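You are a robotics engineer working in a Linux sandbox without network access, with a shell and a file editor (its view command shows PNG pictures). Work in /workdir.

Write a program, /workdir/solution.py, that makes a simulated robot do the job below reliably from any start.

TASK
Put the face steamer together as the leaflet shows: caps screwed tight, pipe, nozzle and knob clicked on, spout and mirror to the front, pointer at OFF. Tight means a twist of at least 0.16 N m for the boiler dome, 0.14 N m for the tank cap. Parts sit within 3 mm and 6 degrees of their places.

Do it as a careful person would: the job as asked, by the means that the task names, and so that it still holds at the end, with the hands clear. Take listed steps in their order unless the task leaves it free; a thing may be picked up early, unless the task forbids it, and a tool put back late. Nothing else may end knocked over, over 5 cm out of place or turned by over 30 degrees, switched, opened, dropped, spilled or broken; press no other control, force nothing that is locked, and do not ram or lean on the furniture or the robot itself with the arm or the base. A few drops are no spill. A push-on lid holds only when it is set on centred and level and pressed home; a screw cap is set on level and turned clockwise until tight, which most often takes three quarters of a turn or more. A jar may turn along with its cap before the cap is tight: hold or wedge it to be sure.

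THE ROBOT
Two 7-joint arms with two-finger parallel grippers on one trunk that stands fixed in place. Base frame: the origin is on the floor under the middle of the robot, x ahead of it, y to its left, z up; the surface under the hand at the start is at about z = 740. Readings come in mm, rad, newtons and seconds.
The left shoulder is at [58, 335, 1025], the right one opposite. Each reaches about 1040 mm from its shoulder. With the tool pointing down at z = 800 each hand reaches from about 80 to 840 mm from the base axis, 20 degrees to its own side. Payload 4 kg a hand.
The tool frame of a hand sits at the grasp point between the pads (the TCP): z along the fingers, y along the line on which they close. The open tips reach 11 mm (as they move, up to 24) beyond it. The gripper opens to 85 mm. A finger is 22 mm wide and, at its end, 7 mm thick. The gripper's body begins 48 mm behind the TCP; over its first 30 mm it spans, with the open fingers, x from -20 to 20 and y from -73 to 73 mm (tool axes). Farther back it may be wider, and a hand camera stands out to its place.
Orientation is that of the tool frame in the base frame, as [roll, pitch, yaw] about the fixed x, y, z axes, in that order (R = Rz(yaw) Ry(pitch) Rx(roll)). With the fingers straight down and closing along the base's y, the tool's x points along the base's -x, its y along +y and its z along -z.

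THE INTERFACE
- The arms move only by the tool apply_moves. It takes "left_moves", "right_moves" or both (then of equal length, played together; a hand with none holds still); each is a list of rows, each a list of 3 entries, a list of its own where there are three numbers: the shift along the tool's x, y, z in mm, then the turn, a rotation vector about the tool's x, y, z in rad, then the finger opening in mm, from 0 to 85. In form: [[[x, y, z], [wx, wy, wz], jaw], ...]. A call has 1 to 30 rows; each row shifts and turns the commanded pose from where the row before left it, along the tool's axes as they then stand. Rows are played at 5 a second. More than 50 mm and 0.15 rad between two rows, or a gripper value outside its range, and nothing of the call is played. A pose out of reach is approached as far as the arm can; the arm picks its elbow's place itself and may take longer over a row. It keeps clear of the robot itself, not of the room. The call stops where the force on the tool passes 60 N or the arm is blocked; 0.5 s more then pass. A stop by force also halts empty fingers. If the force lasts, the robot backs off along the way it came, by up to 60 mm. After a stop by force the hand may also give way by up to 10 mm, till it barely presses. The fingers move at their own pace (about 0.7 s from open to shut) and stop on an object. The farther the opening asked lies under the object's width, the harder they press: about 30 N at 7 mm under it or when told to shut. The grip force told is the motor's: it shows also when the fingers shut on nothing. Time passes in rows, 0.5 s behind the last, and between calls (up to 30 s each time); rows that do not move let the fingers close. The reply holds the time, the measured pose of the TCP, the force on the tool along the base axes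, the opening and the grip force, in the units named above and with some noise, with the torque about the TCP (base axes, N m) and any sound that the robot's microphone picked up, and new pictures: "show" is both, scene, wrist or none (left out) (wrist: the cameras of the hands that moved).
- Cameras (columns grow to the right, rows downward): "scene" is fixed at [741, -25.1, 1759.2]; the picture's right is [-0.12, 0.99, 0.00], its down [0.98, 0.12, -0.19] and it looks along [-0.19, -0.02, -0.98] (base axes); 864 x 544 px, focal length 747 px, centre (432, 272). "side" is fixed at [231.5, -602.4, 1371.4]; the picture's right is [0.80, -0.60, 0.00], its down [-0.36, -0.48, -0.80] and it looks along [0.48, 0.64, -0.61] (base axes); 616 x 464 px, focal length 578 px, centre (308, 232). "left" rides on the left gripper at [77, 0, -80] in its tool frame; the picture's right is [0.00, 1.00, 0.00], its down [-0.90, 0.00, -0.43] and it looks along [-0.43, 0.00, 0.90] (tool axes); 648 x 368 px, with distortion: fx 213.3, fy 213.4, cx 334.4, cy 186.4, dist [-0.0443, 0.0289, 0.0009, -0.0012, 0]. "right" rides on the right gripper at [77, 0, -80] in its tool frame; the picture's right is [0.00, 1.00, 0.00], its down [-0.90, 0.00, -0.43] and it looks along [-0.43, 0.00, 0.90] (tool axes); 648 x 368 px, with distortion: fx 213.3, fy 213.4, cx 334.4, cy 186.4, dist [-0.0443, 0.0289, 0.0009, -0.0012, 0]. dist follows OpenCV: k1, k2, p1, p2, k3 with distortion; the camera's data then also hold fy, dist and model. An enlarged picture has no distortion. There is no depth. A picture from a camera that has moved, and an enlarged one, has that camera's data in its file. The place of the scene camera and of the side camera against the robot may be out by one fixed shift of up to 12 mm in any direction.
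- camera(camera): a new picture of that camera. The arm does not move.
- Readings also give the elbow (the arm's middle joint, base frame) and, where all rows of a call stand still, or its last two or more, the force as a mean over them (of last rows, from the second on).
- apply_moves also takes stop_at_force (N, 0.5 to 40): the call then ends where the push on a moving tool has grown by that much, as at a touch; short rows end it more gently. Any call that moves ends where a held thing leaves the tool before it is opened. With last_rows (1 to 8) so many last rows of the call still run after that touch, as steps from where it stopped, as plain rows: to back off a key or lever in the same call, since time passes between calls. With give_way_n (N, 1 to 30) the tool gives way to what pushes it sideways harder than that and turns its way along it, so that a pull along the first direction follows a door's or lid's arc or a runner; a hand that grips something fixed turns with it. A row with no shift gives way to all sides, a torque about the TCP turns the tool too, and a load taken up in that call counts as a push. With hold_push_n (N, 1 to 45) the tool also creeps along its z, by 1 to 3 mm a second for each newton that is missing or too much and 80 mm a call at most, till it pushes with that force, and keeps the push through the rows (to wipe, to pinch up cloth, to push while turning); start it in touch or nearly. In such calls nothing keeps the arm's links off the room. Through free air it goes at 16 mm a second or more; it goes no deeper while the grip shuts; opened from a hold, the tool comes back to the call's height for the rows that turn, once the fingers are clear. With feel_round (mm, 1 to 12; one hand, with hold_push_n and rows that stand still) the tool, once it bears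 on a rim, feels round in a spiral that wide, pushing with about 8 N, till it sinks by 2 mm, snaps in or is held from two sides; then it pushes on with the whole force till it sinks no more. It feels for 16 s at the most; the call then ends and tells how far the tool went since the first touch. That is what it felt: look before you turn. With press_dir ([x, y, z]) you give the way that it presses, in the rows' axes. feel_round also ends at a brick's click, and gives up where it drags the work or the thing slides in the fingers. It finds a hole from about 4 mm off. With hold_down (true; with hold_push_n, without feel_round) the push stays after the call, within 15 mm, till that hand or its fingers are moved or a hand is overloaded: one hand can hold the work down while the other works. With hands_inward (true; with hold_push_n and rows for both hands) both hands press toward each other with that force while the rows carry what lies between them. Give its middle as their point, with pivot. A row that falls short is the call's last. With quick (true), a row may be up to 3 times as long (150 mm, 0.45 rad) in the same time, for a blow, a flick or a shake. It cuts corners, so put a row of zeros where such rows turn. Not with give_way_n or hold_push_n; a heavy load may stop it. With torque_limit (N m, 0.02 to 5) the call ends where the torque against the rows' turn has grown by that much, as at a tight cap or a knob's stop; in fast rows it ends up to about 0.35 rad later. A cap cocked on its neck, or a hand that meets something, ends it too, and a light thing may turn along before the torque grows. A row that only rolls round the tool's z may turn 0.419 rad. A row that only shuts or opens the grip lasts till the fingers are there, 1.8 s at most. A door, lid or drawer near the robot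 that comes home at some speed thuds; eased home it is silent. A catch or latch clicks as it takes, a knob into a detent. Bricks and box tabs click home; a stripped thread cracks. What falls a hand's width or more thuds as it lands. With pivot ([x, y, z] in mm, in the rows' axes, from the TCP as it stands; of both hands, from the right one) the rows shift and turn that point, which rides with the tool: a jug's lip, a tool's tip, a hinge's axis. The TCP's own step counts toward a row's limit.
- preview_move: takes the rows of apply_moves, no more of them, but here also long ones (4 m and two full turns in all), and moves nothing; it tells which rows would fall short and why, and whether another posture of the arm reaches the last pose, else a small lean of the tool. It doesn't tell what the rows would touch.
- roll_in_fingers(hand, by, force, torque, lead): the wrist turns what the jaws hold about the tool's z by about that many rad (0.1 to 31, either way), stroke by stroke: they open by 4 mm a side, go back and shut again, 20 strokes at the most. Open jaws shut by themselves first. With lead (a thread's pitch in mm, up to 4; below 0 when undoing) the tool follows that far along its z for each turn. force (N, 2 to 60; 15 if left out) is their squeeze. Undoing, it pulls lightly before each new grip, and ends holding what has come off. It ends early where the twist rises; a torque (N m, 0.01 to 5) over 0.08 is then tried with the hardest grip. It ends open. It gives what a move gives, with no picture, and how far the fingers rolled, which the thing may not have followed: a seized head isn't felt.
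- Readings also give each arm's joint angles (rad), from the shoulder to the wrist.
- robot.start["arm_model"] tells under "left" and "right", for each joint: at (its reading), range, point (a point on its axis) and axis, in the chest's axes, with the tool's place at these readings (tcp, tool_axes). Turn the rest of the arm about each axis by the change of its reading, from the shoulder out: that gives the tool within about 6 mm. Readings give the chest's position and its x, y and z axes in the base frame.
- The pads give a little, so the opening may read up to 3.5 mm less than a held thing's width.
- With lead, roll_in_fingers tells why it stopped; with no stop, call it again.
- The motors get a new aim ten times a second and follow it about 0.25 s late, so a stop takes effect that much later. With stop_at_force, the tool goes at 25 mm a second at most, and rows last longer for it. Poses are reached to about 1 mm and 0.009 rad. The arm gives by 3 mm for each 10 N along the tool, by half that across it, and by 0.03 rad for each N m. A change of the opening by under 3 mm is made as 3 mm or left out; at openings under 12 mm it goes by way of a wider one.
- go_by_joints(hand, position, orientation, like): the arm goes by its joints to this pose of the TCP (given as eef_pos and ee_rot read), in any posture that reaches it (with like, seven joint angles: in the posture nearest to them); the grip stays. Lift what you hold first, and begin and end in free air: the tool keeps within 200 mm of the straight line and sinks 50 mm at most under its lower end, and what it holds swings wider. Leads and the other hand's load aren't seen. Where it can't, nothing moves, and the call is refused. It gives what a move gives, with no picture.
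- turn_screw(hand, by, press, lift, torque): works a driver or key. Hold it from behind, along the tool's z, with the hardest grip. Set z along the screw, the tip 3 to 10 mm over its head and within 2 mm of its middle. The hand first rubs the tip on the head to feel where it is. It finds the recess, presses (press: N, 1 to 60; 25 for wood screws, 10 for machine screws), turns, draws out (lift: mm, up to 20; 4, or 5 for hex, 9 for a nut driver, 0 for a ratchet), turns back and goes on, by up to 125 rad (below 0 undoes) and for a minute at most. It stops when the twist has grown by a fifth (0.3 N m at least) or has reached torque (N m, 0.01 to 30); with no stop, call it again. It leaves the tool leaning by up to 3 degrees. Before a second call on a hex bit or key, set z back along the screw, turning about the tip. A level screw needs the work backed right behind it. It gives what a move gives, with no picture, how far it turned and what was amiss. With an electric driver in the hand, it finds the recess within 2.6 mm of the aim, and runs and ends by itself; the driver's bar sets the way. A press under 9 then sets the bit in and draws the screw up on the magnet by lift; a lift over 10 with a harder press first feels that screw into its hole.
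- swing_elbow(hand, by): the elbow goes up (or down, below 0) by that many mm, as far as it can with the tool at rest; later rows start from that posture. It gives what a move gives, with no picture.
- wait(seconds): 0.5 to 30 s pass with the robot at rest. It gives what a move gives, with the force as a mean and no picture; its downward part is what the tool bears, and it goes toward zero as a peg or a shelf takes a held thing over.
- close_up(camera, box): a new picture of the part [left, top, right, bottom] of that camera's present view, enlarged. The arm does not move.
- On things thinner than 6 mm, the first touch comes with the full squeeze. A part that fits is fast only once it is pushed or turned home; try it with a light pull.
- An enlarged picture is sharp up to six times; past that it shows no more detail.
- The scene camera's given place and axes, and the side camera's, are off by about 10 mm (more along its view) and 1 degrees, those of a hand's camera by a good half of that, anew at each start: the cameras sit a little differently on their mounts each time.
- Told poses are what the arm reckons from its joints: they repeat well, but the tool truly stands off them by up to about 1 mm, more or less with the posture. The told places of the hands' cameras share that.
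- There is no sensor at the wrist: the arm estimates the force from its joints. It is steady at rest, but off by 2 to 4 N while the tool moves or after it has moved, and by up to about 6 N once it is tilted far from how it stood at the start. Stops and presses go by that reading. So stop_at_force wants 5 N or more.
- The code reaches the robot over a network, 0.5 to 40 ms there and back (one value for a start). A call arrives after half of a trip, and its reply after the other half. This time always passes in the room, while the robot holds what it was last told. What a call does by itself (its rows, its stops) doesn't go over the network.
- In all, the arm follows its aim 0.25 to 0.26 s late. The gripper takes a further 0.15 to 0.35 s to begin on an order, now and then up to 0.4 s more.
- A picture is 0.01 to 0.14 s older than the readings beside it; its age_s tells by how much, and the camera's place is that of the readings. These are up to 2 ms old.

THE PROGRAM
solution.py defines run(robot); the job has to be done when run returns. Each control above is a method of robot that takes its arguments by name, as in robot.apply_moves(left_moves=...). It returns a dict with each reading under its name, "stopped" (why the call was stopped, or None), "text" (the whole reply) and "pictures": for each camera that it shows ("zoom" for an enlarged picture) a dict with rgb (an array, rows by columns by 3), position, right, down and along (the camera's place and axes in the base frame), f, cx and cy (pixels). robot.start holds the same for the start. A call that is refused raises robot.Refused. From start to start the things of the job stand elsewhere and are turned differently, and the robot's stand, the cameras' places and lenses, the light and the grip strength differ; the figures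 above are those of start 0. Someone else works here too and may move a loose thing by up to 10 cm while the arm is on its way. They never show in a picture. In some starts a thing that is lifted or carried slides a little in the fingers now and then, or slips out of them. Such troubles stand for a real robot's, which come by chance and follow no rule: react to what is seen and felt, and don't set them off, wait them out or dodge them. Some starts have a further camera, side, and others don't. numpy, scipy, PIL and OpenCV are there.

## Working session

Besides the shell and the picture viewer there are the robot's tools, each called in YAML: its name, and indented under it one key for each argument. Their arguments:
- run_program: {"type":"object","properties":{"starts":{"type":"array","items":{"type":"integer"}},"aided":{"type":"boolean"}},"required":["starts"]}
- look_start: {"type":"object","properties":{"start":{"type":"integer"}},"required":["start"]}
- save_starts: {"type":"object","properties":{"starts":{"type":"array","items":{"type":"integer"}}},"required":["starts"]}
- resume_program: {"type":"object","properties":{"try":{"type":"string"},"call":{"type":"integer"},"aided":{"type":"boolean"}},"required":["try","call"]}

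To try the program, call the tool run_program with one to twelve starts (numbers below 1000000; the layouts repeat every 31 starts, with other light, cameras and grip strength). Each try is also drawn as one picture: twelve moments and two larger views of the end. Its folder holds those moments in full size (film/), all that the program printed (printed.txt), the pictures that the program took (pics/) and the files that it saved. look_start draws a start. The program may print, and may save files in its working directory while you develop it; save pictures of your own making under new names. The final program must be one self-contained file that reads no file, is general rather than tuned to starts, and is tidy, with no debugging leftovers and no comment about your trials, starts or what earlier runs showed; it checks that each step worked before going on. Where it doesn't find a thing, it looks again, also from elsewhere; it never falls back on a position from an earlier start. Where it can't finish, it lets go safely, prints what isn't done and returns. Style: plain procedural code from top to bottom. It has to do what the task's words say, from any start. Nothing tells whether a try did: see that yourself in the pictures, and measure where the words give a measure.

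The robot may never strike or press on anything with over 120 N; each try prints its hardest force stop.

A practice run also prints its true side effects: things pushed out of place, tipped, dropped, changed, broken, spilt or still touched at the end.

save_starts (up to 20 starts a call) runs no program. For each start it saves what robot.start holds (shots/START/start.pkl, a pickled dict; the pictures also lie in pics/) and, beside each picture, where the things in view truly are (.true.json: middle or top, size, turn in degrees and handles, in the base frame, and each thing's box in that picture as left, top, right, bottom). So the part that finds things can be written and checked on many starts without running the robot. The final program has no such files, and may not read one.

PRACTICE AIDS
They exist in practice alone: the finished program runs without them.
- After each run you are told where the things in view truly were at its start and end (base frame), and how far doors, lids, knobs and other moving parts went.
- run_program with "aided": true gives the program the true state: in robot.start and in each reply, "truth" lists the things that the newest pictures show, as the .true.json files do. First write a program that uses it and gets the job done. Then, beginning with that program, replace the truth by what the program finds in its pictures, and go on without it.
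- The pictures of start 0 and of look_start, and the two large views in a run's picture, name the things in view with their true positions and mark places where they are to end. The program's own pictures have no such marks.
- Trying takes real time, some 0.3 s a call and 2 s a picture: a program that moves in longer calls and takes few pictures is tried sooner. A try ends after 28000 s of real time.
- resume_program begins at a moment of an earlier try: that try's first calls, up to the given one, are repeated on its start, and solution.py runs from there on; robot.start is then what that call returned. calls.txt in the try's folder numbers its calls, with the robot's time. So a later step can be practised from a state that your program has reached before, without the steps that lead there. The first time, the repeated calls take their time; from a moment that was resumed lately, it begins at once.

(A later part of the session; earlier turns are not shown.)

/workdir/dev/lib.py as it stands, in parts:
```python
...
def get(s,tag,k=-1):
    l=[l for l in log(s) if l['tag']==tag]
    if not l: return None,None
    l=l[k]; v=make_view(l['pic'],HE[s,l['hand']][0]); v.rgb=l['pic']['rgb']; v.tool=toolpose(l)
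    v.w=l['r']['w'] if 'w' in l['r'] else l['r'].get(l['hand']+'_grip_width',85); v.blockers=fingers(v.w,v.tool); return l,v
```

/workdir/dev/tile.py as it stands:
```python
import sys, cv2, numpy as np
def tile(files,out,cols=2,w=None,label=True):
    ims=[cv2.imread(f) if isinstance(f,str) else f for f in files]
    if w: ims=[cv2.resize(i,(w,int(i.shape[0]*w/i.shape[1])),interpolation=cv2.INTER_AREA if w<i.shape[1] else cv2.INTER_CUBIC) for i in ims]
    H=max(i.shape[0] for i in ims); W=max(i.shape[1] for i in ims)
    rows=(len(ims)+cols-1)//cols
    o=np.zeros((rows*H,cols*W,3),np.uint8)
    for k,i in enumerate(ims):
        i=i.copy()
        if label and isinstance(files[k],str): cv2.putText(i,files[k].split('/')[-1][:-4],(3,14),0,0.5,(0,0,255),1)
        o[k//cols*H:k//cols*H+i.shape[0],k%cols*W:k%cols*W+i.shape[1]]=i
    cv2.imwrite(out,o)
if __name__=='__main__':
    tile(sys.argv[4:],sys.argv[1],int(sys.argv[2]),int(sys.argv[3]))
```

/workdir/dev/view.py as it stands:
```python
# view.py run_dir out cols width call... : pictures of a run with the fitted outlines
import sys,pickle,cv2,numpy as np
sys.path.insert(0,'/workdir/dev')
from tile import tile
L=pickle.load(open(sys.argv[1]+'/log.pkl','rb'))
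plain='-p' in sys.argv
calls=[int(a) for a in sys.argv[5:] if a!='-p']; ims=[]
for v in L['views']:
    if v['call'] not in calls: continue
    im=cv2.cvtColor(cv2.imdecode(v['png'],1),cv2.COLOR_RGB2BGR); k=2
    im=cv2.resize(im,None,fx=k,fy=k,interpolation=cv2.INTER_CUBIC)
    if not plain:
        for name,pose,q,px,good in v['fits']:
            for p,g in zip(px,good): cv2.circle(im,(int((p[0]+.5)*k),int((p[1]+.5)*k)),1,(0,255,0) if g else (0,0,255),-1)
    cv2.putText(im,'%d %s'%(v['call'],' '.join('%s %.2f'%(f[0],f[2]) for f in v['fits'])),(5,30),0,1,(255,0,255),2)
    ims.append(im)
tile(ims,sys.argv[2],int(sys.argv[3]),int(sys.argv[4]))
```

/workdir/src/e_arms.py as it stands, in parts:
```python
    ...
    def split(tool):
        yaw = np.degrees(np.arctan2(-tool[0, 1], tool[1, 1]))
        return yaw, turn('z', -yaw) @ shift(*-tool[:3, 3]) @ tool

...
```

View /workdir/dev/t1.png

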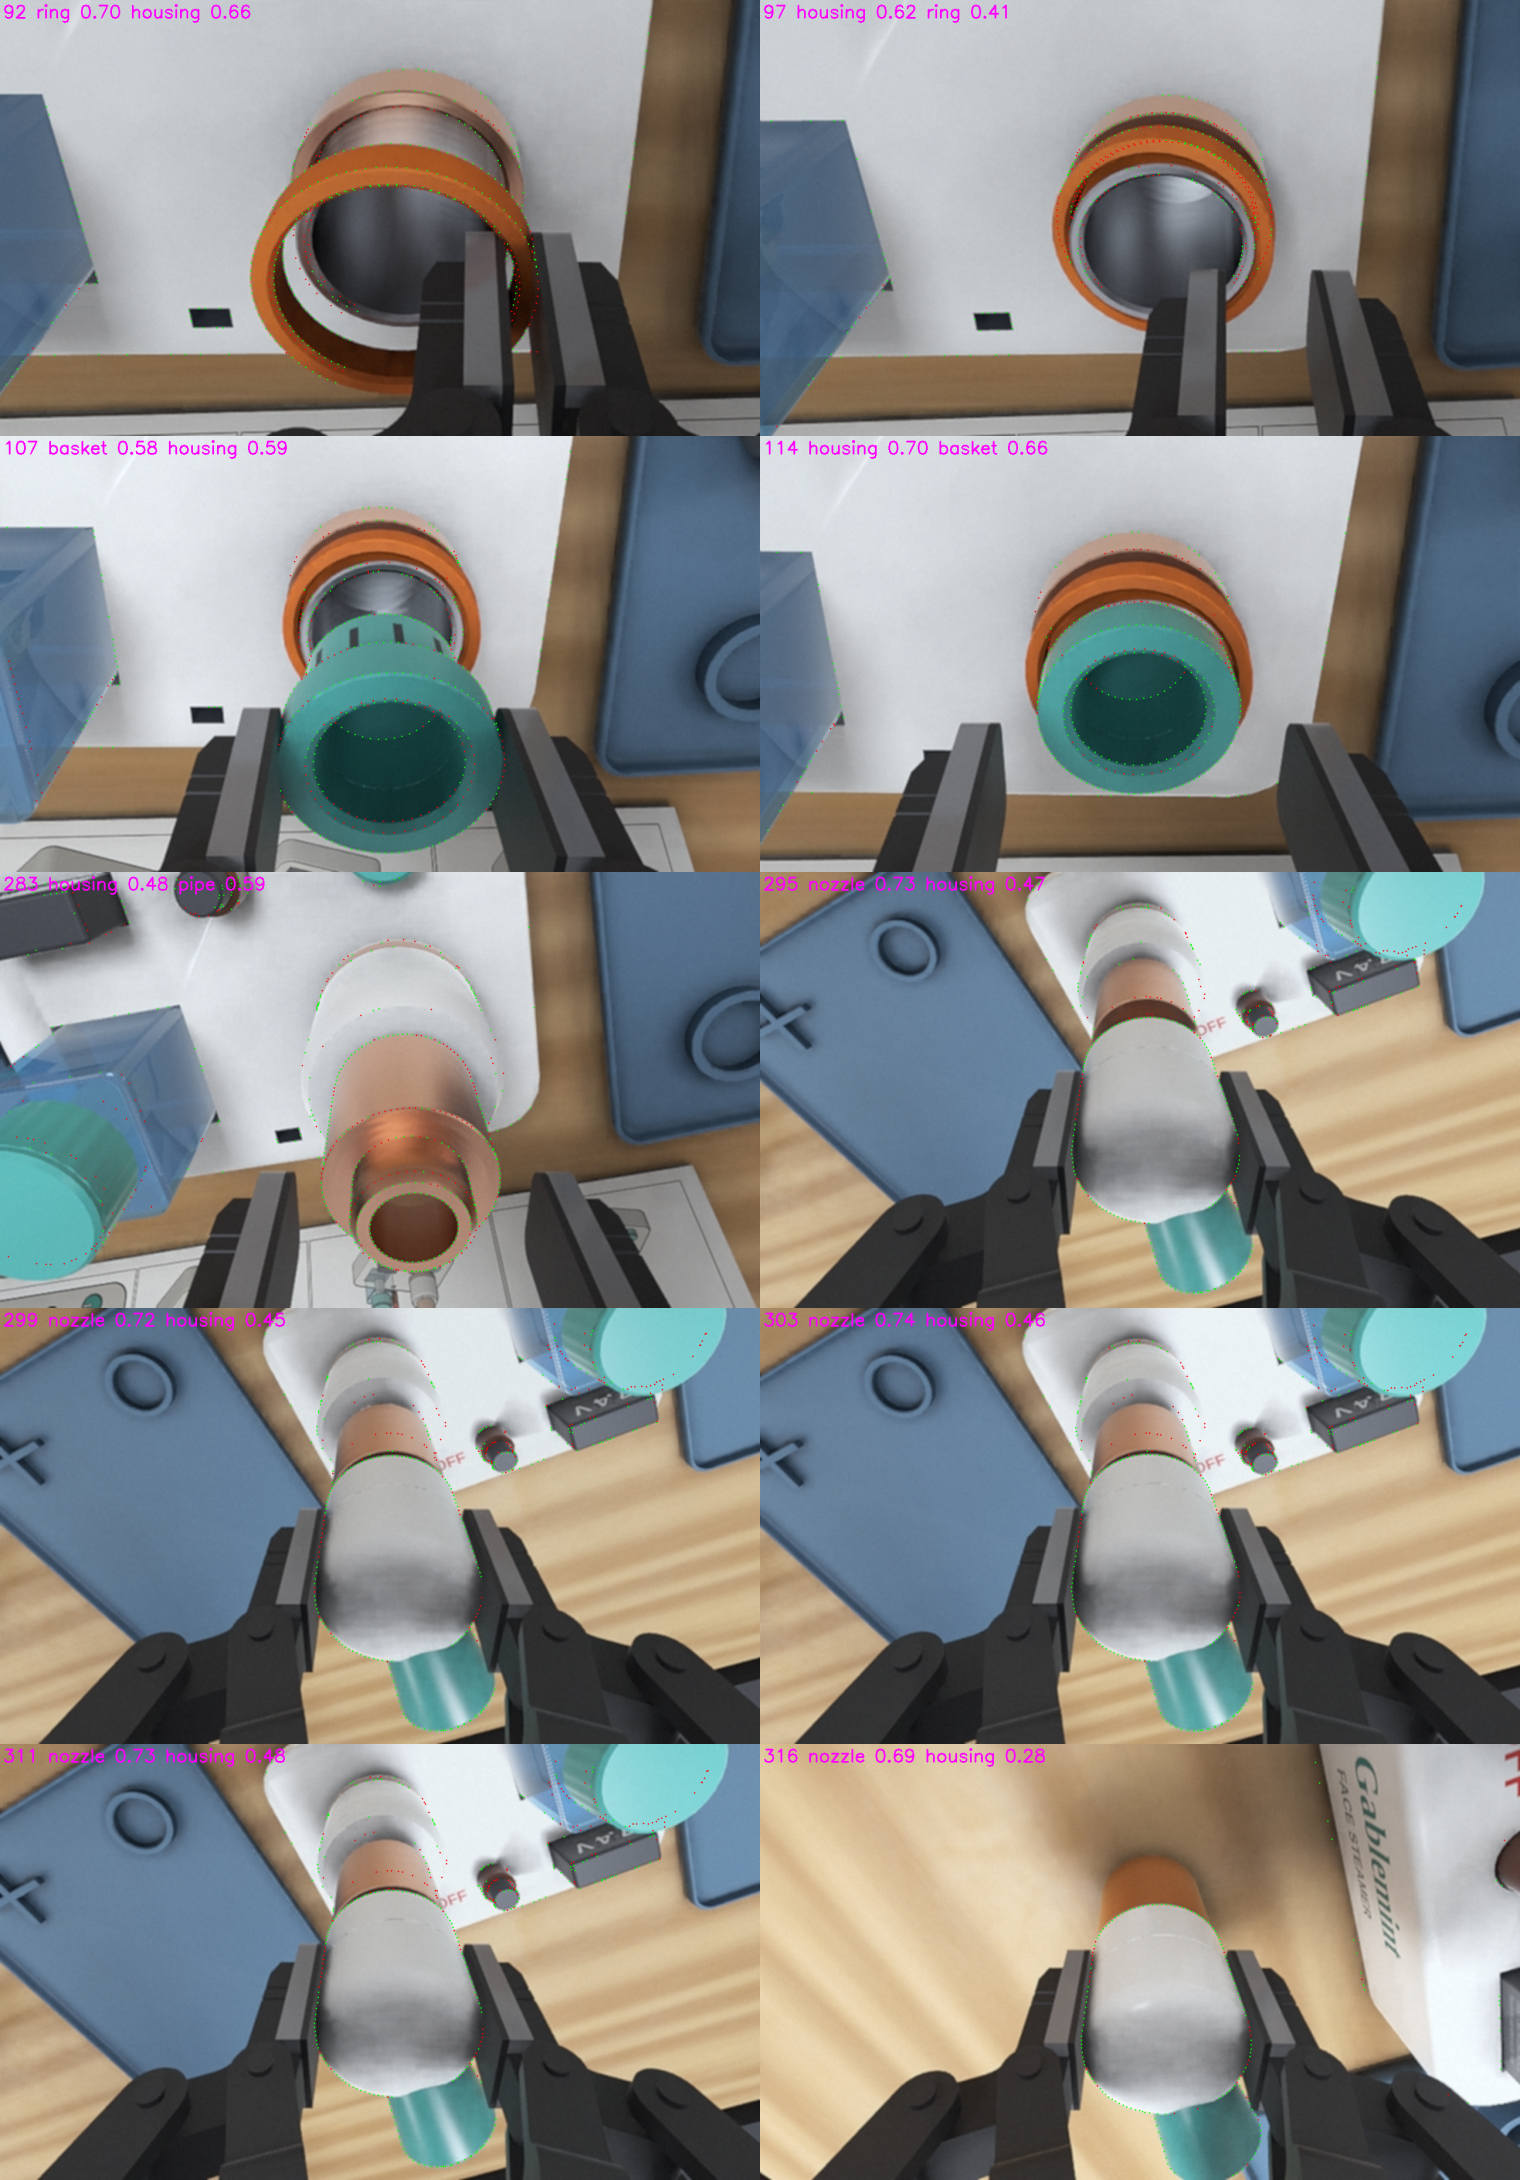

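```bash
cd /workdir && python3 dev/view.py runs/010_start0 dev/t1.png 2 900 39 44 126 131 223 229 && python3 dev/view.py runs/010_start0 dev/t2.png 2 900 26 211 334 340; python3 -c "
import pickle
L=pickle.load(open('runs/010_start0/log.pkl','rb'))
print([(v['call'],v['truth']['dome']['yaw'],v['truth']['cap']['yaw'],v['truth']['ring']['centre'][2]) for v in L['views'] if v['call']>90])
"
```

```text
[(92, -88.0, -91.0, 831.0), (97, -88.0, -91.0, 816.0), (99, -88.0, -91.0, 816.0), (101, -88.0, -91.0, 816.0), (107, -88.0, -91.0, 816.0), (109, -88.0, -91.0, 816.0), (114, -88.0, -91.0, 816.0), (116, -88.0, -91.0, 816.0), (118, -88.0, -91.0, 816.0), (124, -88.0, -91.0, 816.0), (126, -88.0, -91.0, 816.0), (131, -88.0, -91.0, 816.0), (133, -88.0, -91.0, 816.0), (135, -88.0, -91.0, 816.0), (141, -109.0, -91.0, 816.0), (143, -109.0, -91.0, 816.0), (161, 112.0, -91.0, 808.0), (163, 112.0, -91.0, 808.0), (165, 112.0, -91.0, 808.0), (171, 112.0, -141.0, 808.0), (173, 112.0, -142.0, 808.0), (207, 112.0, 38.0, 808.0), (211, 112.0, 38.0, 808.0), (213, 112.0, 38.0, 808.0), (215, 112.0, 38.0, 808.0), (221, 112.0, 38.0, 808.0), (223, 112.0, 38.0, 808.0), (229, 112.0, 38.0, 808.0), (231, 112.0, 38.0, 808.0), (233, 112.0, 38.0, 808.0), (239, 112.0, 38.0, 808.0), (241, 112.0, 38.0, 808.0), (246, 112.0, 38.0, 808.0), (248, 112.0, 38.0, 808.0), (250, 112.0, 38.0, 808.0), (256, 112.0, 38.0, 808.0), (258, 112.0, 38.0, 808.0), (263, 112.0, 38.0, 808.0), (266, 112.0, 38.0, 808.0), (268, 112.0, 38.0, 808.0), (274, 112.0, 38.0, 808.0), (276, 112.0, 38.0, 808.0), (283, 114.0, 38.0, 808.0), (285, 114.0, 38.0, 808.0), (287, 114.0, 38.0, 808.0), (293, 114.0, 38.0, 808.0), (295, 114.0, 38.0, 808.0), (299, 114.0, 38.0, 808.0), (303, 114.0, 38.0, 808.0), (307, 114.0, 38.0, 808.0), (311, 114.0, 38.0, 808.0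), (316, 114.0, 38.0, 808.0), (322, 114.0, 38.0, 808.0), (324, 114.0, 38.0, 808.0), (328, 114.0, 38.0, 808.0), (331, 114.0, 38.0, 808.0), (334, 114.0, 38.0, 808.0), (337, 114.0, 38.0, 808.0), (340, 114.0, 38.0, 808.0)]
```

View /workdir/dev/t1.png

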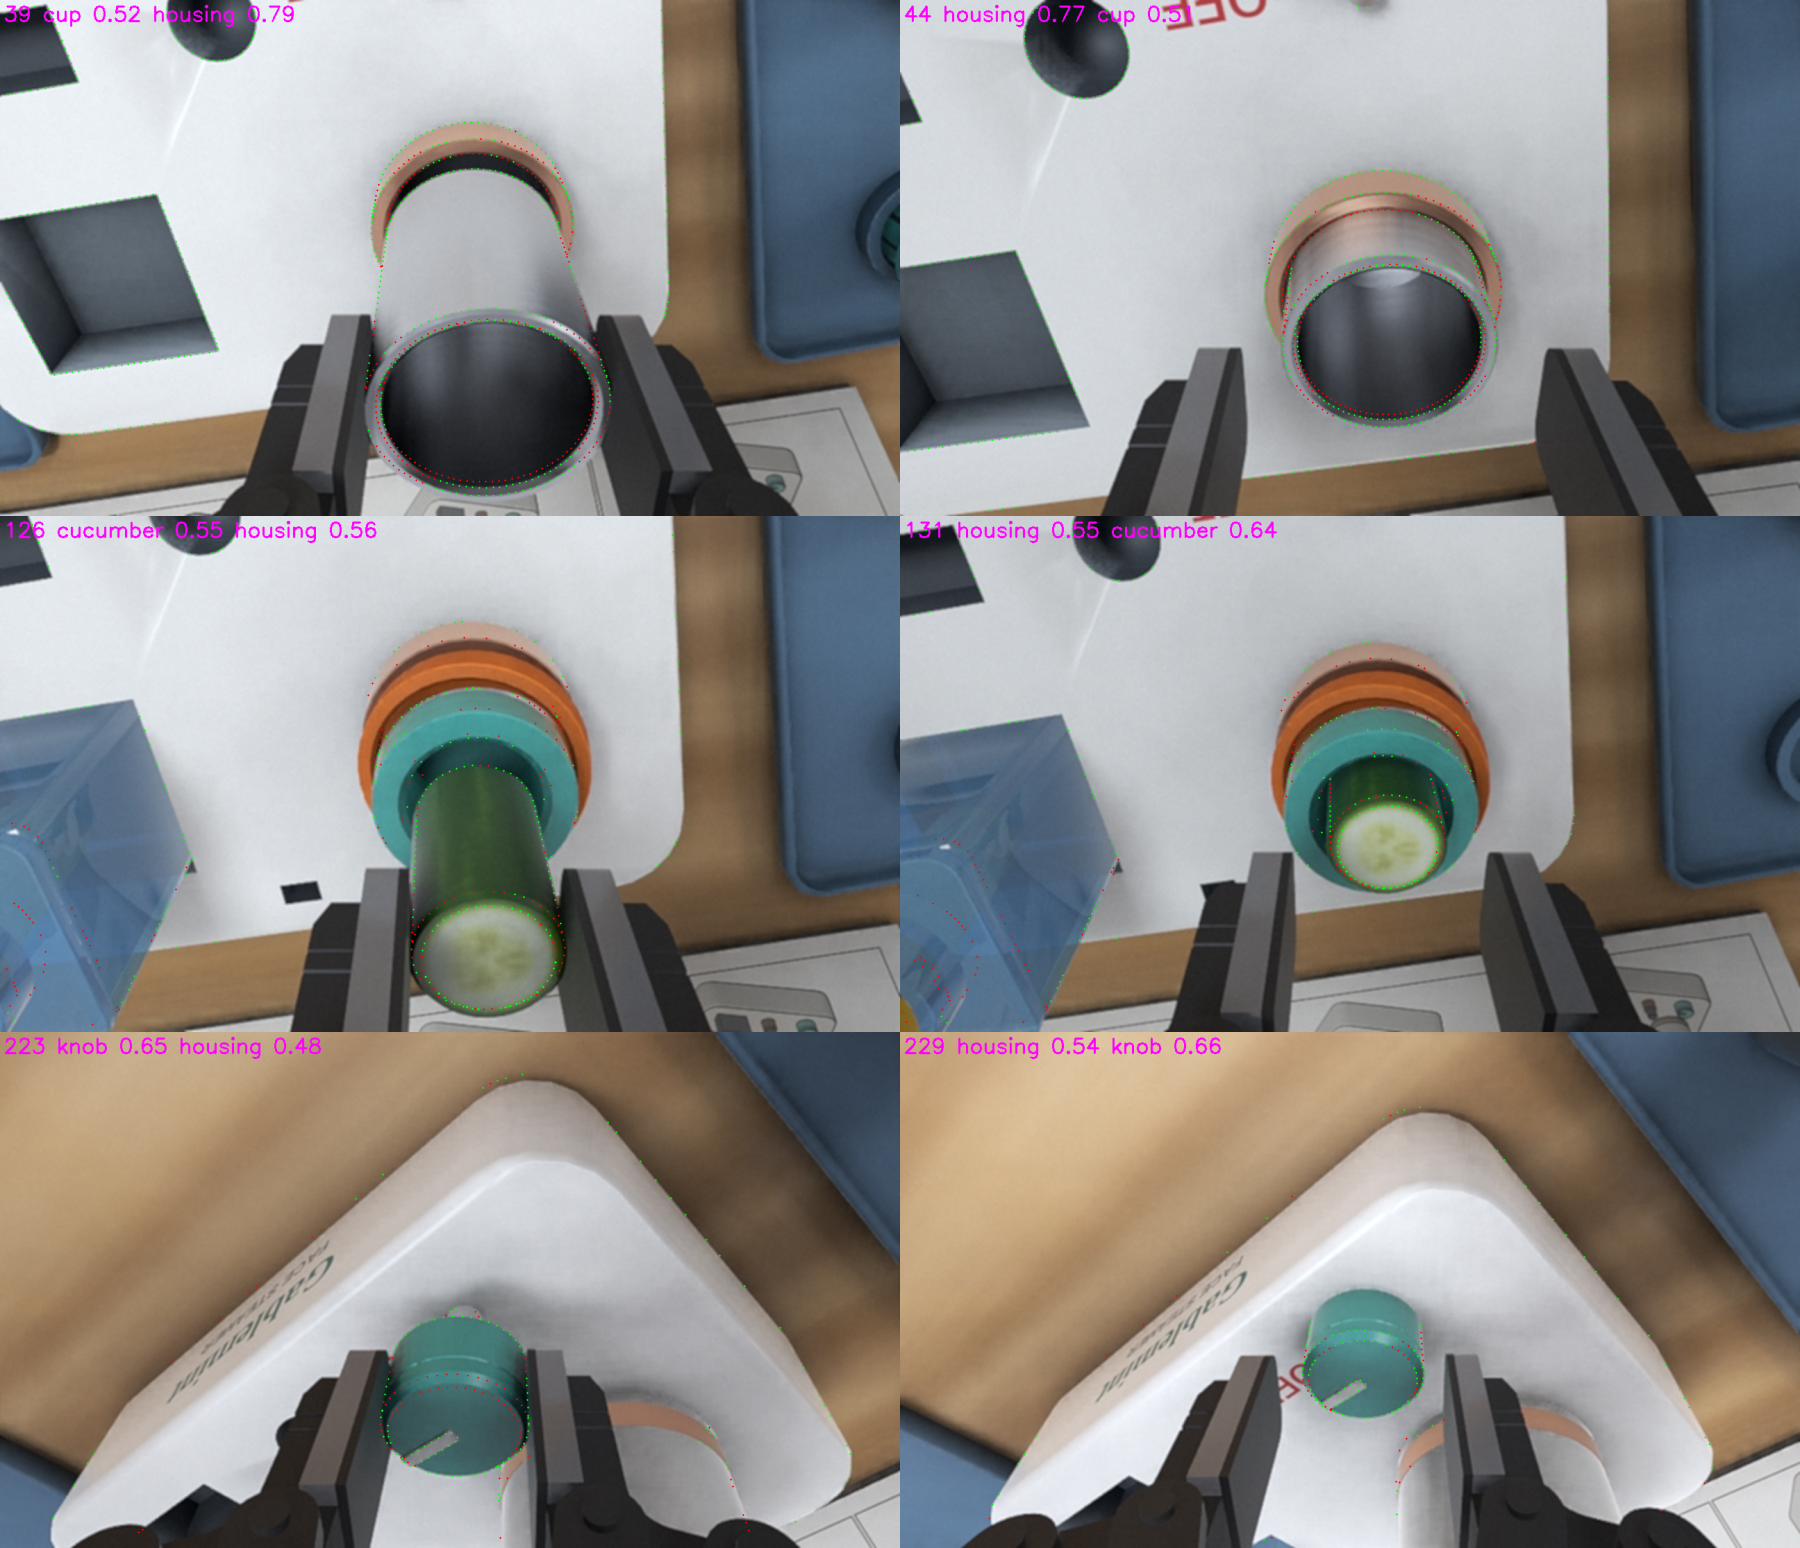

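View /workdir/dev/t2.png

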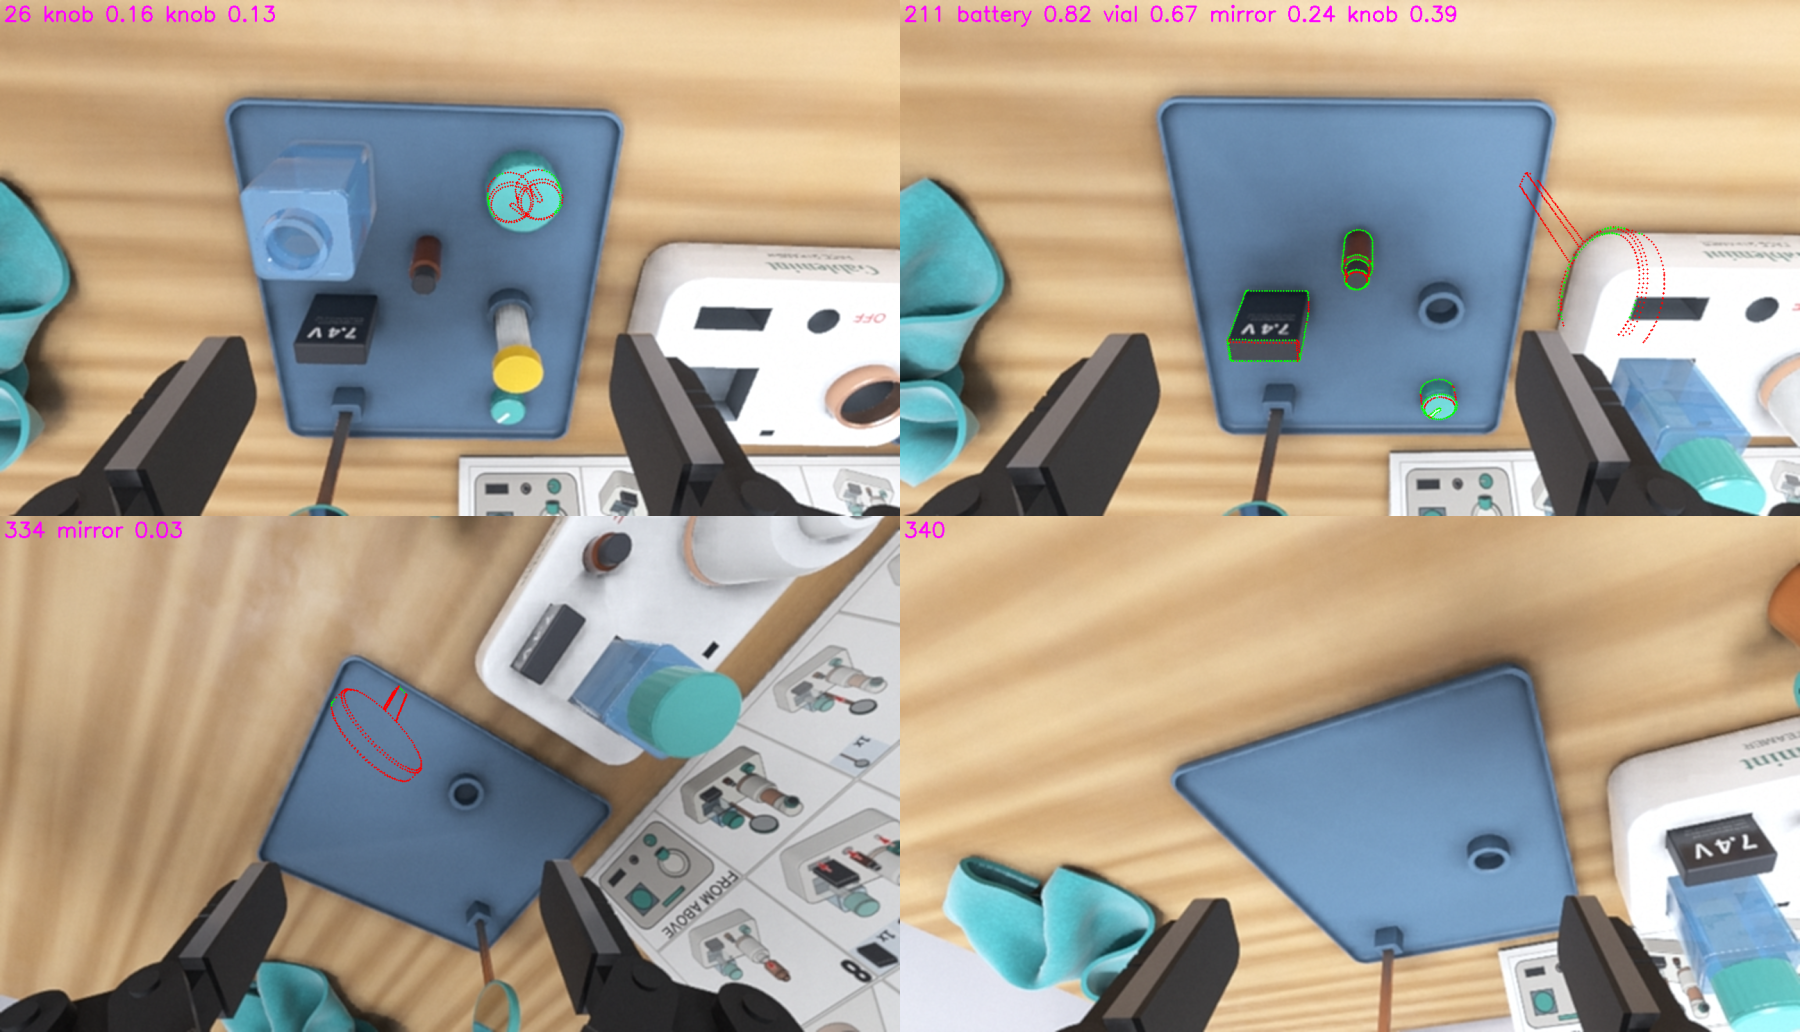

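```bash
cd /workdir && cat dev/lib.py dev/t_over.py dev/t_shape.py; python3 - <<'EOF'
import json,glob,numpy as np
for s in range(20):
    f=glob.glob(f'shots/{s}/pics/*scene.true.json')[0]; T={t['name'].split()[-1]:t for t in (lambda d:d if isinstance(d,list) else d['things'])(json.load(open(f)))}
    h=T['housing']; a=np.radians(h['yaw']); R=np.array([[np.cos(a),np.sin(a)],[-np.sin(a),np.cos(a)]])
    print(s,h['centre'][:2],h['yaw'],{k:tuple((R@(np.array(T[k]['centre'][:2])-h['centre'][:2])).round().astype(int).tolist()) for k in ('mirror','knob','tank','ring','dome') if k in T}, T.get('mirror',{}).get('yaw'))
EOF
```

```text
import pickle,sys,glob,time
for f in ['src/a_head.py','src/b_shapes.py','dev/kit0.py','src/c_kit.py','src/d_vision.py']: exec(compile(open('/workdir/'+f).read(),f,'exec'))
sys.path.insert(0,'/workdir/dev')
from tile import tile
np.set_printoptions(precision=2,suppress=True,linewidth=170)
OLD=dict(cup='cup',ring='ring',basket='basket',cucumber='chunk',dome='dome',pipe='pipe',nozzle='head',tank='tank',filter='cartridge',cap='cap',battery='pack',vial='vial',knob='knob',mirror='mirror',housing='housing')
def true_pose(n,T):
    t=T[OLD[n]]; c=np.array(t['centre'],float); c[2]=t['foot_top_z'][0]
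    P=shift(*c)@turn('z',t['yaw'])
    return P@shift(y=10) if n=='nozzle' else P
def toolpose(l):
    T=shift(*l['pose'][0]); T[:3,:3]=l['pose'][1]; return T
def fingers(w,T):
    tip=11+np.sqrt(57.15**2-(w/2-4.9)**2)-43
    return [(joined(*[block('black',s,shift(0,k*(w/2+y),tip-z)) for k in(-1,1) for s,y,z in(((23,8,40),4.3,39.5),((26,20,50),12,62),((40,45,30),25,tip+70))]),T)]
def draw(view,items,rgb,k=1,txt=''):
    im=cv2.resize(rgb[:,:,::-1],None,fx=k,fy=k,interpolation=cv2.INTER_CUBIC).copy()
    for shape,pose,others in items:
        e=outline(view,shape,pose,others)
        if not len(e.points): continue
        f,s=match_edges(view,e,pose,2); px=project(view,pose,e.points); good=(s>.4)&(norm(f-px,axis=1)<1)
        for p,g in zip((px+.5)*k-.5,good): cv2.circle(im,(int(p[0]*16),int(p[1]*16)),12,(0,255,0) if g else (0,0,255),-1,cv2.LINE_AA,4)
    cv2.putText(im,txt,(3,16),0,.55,(255,0,255),2)
    return im
def handeye(views,seen,H0):
    def res(x):
        H=H0@nudge(x[6:]); m=nudge(x[:6])
        return np.concatenate([step_of(inverse(H)@v.told@m@s)/[.5,.5,.5,.15,.15,.1] for v,s in zip(views,seen)]+[x[:6]/[5,5,5,.7,.7,.7],x[8:11]/[.7,.05,.05]])
    r=least_squares(res,np.zeros(12),loss='soft_l1',f_scale=2); return nudge(r.x[:6]),H0@nudge(r.x[6:]),r.fun
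def shape_ba(n,p,free,obs,rounds=(4,3,2,2,2,2),pri=1.0):
    # obs: list of dict(view,pose0,frame,spread,step,others)
    p=dict(p); p0=dict(p)
    for reach in rounds:
        sh=make(n,p); d=[]
        for k in free:
            for e in(1e-3,-1e-3):
                q=dict(p); q[k]+=e; s=make(n,q)
                if len(s['points'])==len(sh['points']): break
            d.append((s['points']-sh['points'])/e)
        K=len(free); N=K+6*len(obs); Hs=np.zeros((N,N)); g=np.zeros(N)
        Hs[:K,:K]+=np.eye(K)/pri**2; g[:K]+=np.array([p0[k]-p[k] for k in free])/pri**2; qs=[]
        for i,o in enumerate(obs):
            v=o['view']; po=lambda s:o['frame']@nudge(s)@inverse(o['frame'])@o['pose0']
            P=po(o['step']); o['pose']=P; e=outline(v,sh,P,o.get('others',())); sl=slice(K+6*i,K+6*i+6)
            Hs[sl,sl]+=np.diag(o['spread']**-2.); g[sl]-=o['step']/o['spread']**2
            if len(e.points)<5: continue
            f,st=match_edges(v,e,P,reach); px=project(v,P,e.points); err=((f-px)*e.normals).sum(1)
            J=[((project(v,P,e.points+.01*dd[e.index])-px)*e.normals).sum(1)/.01 for dd in d]+[((project(v,po(o['step']+.01*np.eye(6)[k]),e.points)-px)*e.normals).sum(1)/.01 for k in range(6)]
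            J=np.array(J); w=e.weights*st/(1+(err/(.35*reach))**2); idx=np.r_[:K,K+6*i:K+6*i+6]
            Hs[np.ix_(idx,idx)]+=J*w@J.T/15; g[idx]+=J*w@err/15; qs.append(w.sum()/e.weights.sum())
        x=np.linalg.solve(Hs,g)
        for k,dx in zip(free,x): p[k]+=dx
        for i,o in enumerate(obs): o['step']=o['step']+x[K+6*i:K+6*i+6]
    sd=np.sqrt(np.diag(np.linalg.inv(Hs)))[:K]
    print(n,'q %.2f'%np.mean(qs),' '.join('%s=%.2f(%.2f)'%(k,p[k],s) for k,s in zip(free,sd)))
    return p
HE=pickle.load(open('/workdir/dev/he.pkl','rb'))
T0={t['name'].split()[-1]:t for t in __import__('json').load(open(glob.glob('/workdir/shots/0/pics/*scene.true.json')[0]))['things']}
LOGS={}
def log(s):
    if s not in LOGS: LOGS[s]=pickle.load(open(f'/workdir/runs/009_start{s}/log.pkl' if s else '/workdir/runs/006_start0/log.pkl','rb'))
    return LOGS[s]
def get(s,tag,k=-1):
    l=[l for l in log(s) if l['tag']==tag]
    if not l: return None,None
    l=l[k]; v=make_view(l['pic'],HE[s,l['hand']][0]); v.rgb=l['pic']['rgb']; v.tool=toolpose(l)
    v.w=l['r']['w'] if 'w' in l['r'] else l['r'].get(l['hand']+'_grip_width',85); v.blockers=fingers(v.w,v.tool); return l,v
exec(open('/workdir/dev/lib.py').read())
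SYM=dict(tank=90,battery=180,nozzle=360,mirror=360)
RES={}
for s in range(1,9):
  for k in(0,1):
    l,v=get(s,'overview',k); T=l['r']['truth']; t=time.time()
    tr=true_pose('vial' if k else 'cucumber',T)
    r=search(v,TRAY,[turn('z',y) for y in range(0,180,15)],tr[:2,3],90,lambda p:TABLE,1,3); tray=r[0][1]
    for n in SHAPES:
        rests=[shift(z=7*(n=='ring'))@turn('z',y) for y in range(0,SYM.get(n,1),30 if n!='tank' else 22)]
        r=search(v,SHAPES[n],rests,tray[:2,3],200,lambda p:TABLE+4,.5,4); P=true_pose(n,T)
        if (n in 'tank filter cap battery vial knob mirror')!=k: RES.setdefault(n+' absent',[]).append('%.2f'%r[0][0]); continue
        Q=r[0][1]
        if n=='knob': Q=best_yaw(v,SHAPES[n],Q)
        sym=SYM.get(n,360 if n=='knob' else 0); dy=(yaw_of(Q)-yaw_of(P)+sym/2)%sym-sym/2 if sym else 0
        ok=gap(Q,P)<4 and abs(dy)<8
        RES.setdefault(n,[]).append('%.2f/%.2f%s'%(r[0][0],max([a for a,p in r if gap(p,Q)>15]+[0]),'' if ok else '!(%.0f,%.0f)'%(gap(Q,P),dy)))
  print(s,time.time()-t,end=' ')
print()
for n in sorted(RES): print(n.ljust(16),*RES[n])
exec(open('/workdir/dev/lib.py').read())
import os
PP=pickle.load(open('dev/pp.pkl','rb')) if os.path.exists('dev/pp.pkl') else {}
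ims=[]
FIX=dict(cup='H',ring='',basket='H',cucumber='H',dome='H',pipe='H',nozzle='zs',tank='H',filter='H',cap='H',battery='H',vial='H',knob='',mirror='zc')
for n in sys.argv[1:]:
    p=P0[n]; free=[k for k in p if k not in FIX[n].split()]
    for it in range(3):
        sh=make(n,p); obs=[]
        for s in range(1,9):
            for tag in (OLD[n]+' hover',OLD[n]+' held','overview'):
                l,v=get(s,tag,-1 if tag!='overview' or n in 'tank filter cap battery vial knob mirror' else 0)
                if l is None or (s==4 and l['hand']=='left' and 'held' in tag): continue
                P=true_pose(n,l['r']['truth']); F=P
                if n=='ring' and 'held' in tag: continue
                if 'held' in tag:
                    F=shift(*v.tool[:3,3])@turn('z',yaw_of(v.tool)+180); sp=np.array([1.5,.7,1,.3,2.5,2.])
                else: sp=np.array([1.5,1.5,.25,0,0,1.]) if n!='mirror' else np.array([1.5,1.5,.25,1,1,1.])
                Q,q=fit([v],sh,P,sp,F,tries=3); obs.append(dict(view=v,pose0=P,frame=F,spread=np.maximum(sp,1e-3),step=step_of(inverse(F)@Q@inverse(P)@F),tag=tag,s=s))
        p=shape_ba(n,p,free,obs,rounds=(6,5,4,3,3,2) if it==0 else (3,3,2,2,2),pri=2 if n in('nozzle','dome') else .7)
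    PP[n]=p
    for o in [o for o in obs if o['s']==5][:2]: ims.append(draw(o['view'],[(make(n,p),o['pose'],())],o['view'].rgb,1.5,n)[:,260:710])
pickle.dump(PP,open('dev/pp.pkl','wb'))
tile(ims,'dev/t1.png',4)
0 [642.0, 15.0] -91.0 {'mirror': (323, 81), 'knob': (193, 78), 'tank': (318, -116), 'ring': (-331, 63), 'dome': (-320, -127)} -91.0
1 [644.0, 99.0] -103.0 {'mirror': (315, 147), 'knob': (188, 117), 'tank': (352, -47), 'ring': (-332, 4), 'dome': (-295, -182)} -91.0
2 [593.0, 50.0] -92.0 {'mirror': (308, 126), 'knob': (178, 119), 'tank': (311, -71), 'ring': (-337, 110), 'dome': (-339, -80)} -90.0
3 [680.0, 0.0] -76.0 {'mirror': (364, -19), 'knob': (243, 27), 'tank': (288, -201), 'ring': (-317, 155), 'dome': (-358, -30)} -97.0
4 [645.0, -48.0] -81.0 {'mirror': (363, 64), 'knob': (235, 86), 'tank': (322, -128), 'ring': (-297, 169), 'dome': (-330, -19)} -92.0
5 [647.0, 48.0] -81.0 {'mirror': (372, 60), 'knob': (246, 94), 'tank': (314, -129), 'ring': (-305, 165), 'dome': (-335, -23)} -97.0
6 [590.0, -12.0] -90.0 {'mirror': (316, 133), 'knob': (187, 118), 'tank': (331, -63), 'ring': (-321, 136), 'dome': (-330, -54)} -84.0
7 [663.0, 1.0] -102.0 {'mirror': (348, 143), 'knob': (218, 140), 'tank': (345, -54), 'ring': (-353, 19), 'dome': (-300, -163)} -101.0
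8 [673.0, 54.0] -95.0 {'mirror': (322, 131), 'knob': (195, 102), 'tank': (357, -63), 'ring': (-328, 74), 'dome': (-316, -116)} -83.0
9 [641.0, -6.0] -83.0 {'mirror': (352, 79), 'knob': (223, 95), 'tank': (318, -116), 'ring': (-314, 160), 'dome': (-337, -28)} -91.0
10 [646.0, 48.0] -100.0 {'mirror': (339, 110), 'knob': (209, 97), 'tank': (351, -87), 'ring': (-366, -12), 'dome': (-310, -194)} -95.0
11 [693.0, 13.0] -90.0 {'mirror': (356, 64), 'knob': (227, 79), 'tank': (324, -131), 'ring': (-309, 72), 'dome': (-319, -118)} -98.0
12 [642.0, -53.0] -99.0 {'mirror': (332, 127), 'knob': (203, 117), 'tank': (340, -70), 'ring': (-343, 13), 'dome': (-317, -175)} -95.0
13 [640.0, 5.0] -92.0 {'mirror': (322, 98), 'knob': (192, 98), 'tank': (315, -98), 'ring': (-324, 65), 'dome': (-313, -125)} -93.0
14 [658.0, 17.0] -89.0 {'mirror': (377, 63), 'knob': (250, 89), 'tank': (331, -128), 'ring': (-306, 109), 'dome': (-309, -81)} -101.0
15 [690.0, -52.0] -92.0 {'mirror': (317, 94), 'knob': (187, 81), 'tank': (329, -103), 'ring': (-329, 61), 'dome': (-323, -129)} -87.0
16 [647.0, -60.0] -88.0 {'mirror': (344, 88), 'knob': (216, 99), 'tank': (321, -107), 'ring': (-331, 127), 'dome': (-337, -63)} -93.0
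17 [663.0, 4.0] -95.0 {'mirror': (333, 133), 'knob': (204, 115), 'tank': (351, -64), 'ring': (-322, 83), 'dome': (-310, -106)} -88.0
18 [603.0, -50.0] -99.0 {'mirror': (326, 160), 'knob': (199, 133), 'tank': (360, -34), 'ring': (-338, 57), 'dome': (-308, -131)} -88.0
19 [613.0, -54.0] -78.0 {'mirror': (336, 22), 'knob': (209, 49), 'tank': (286, -169), 'ring': (-299, 153), 'dome': (-357, -27)} -91.0
```

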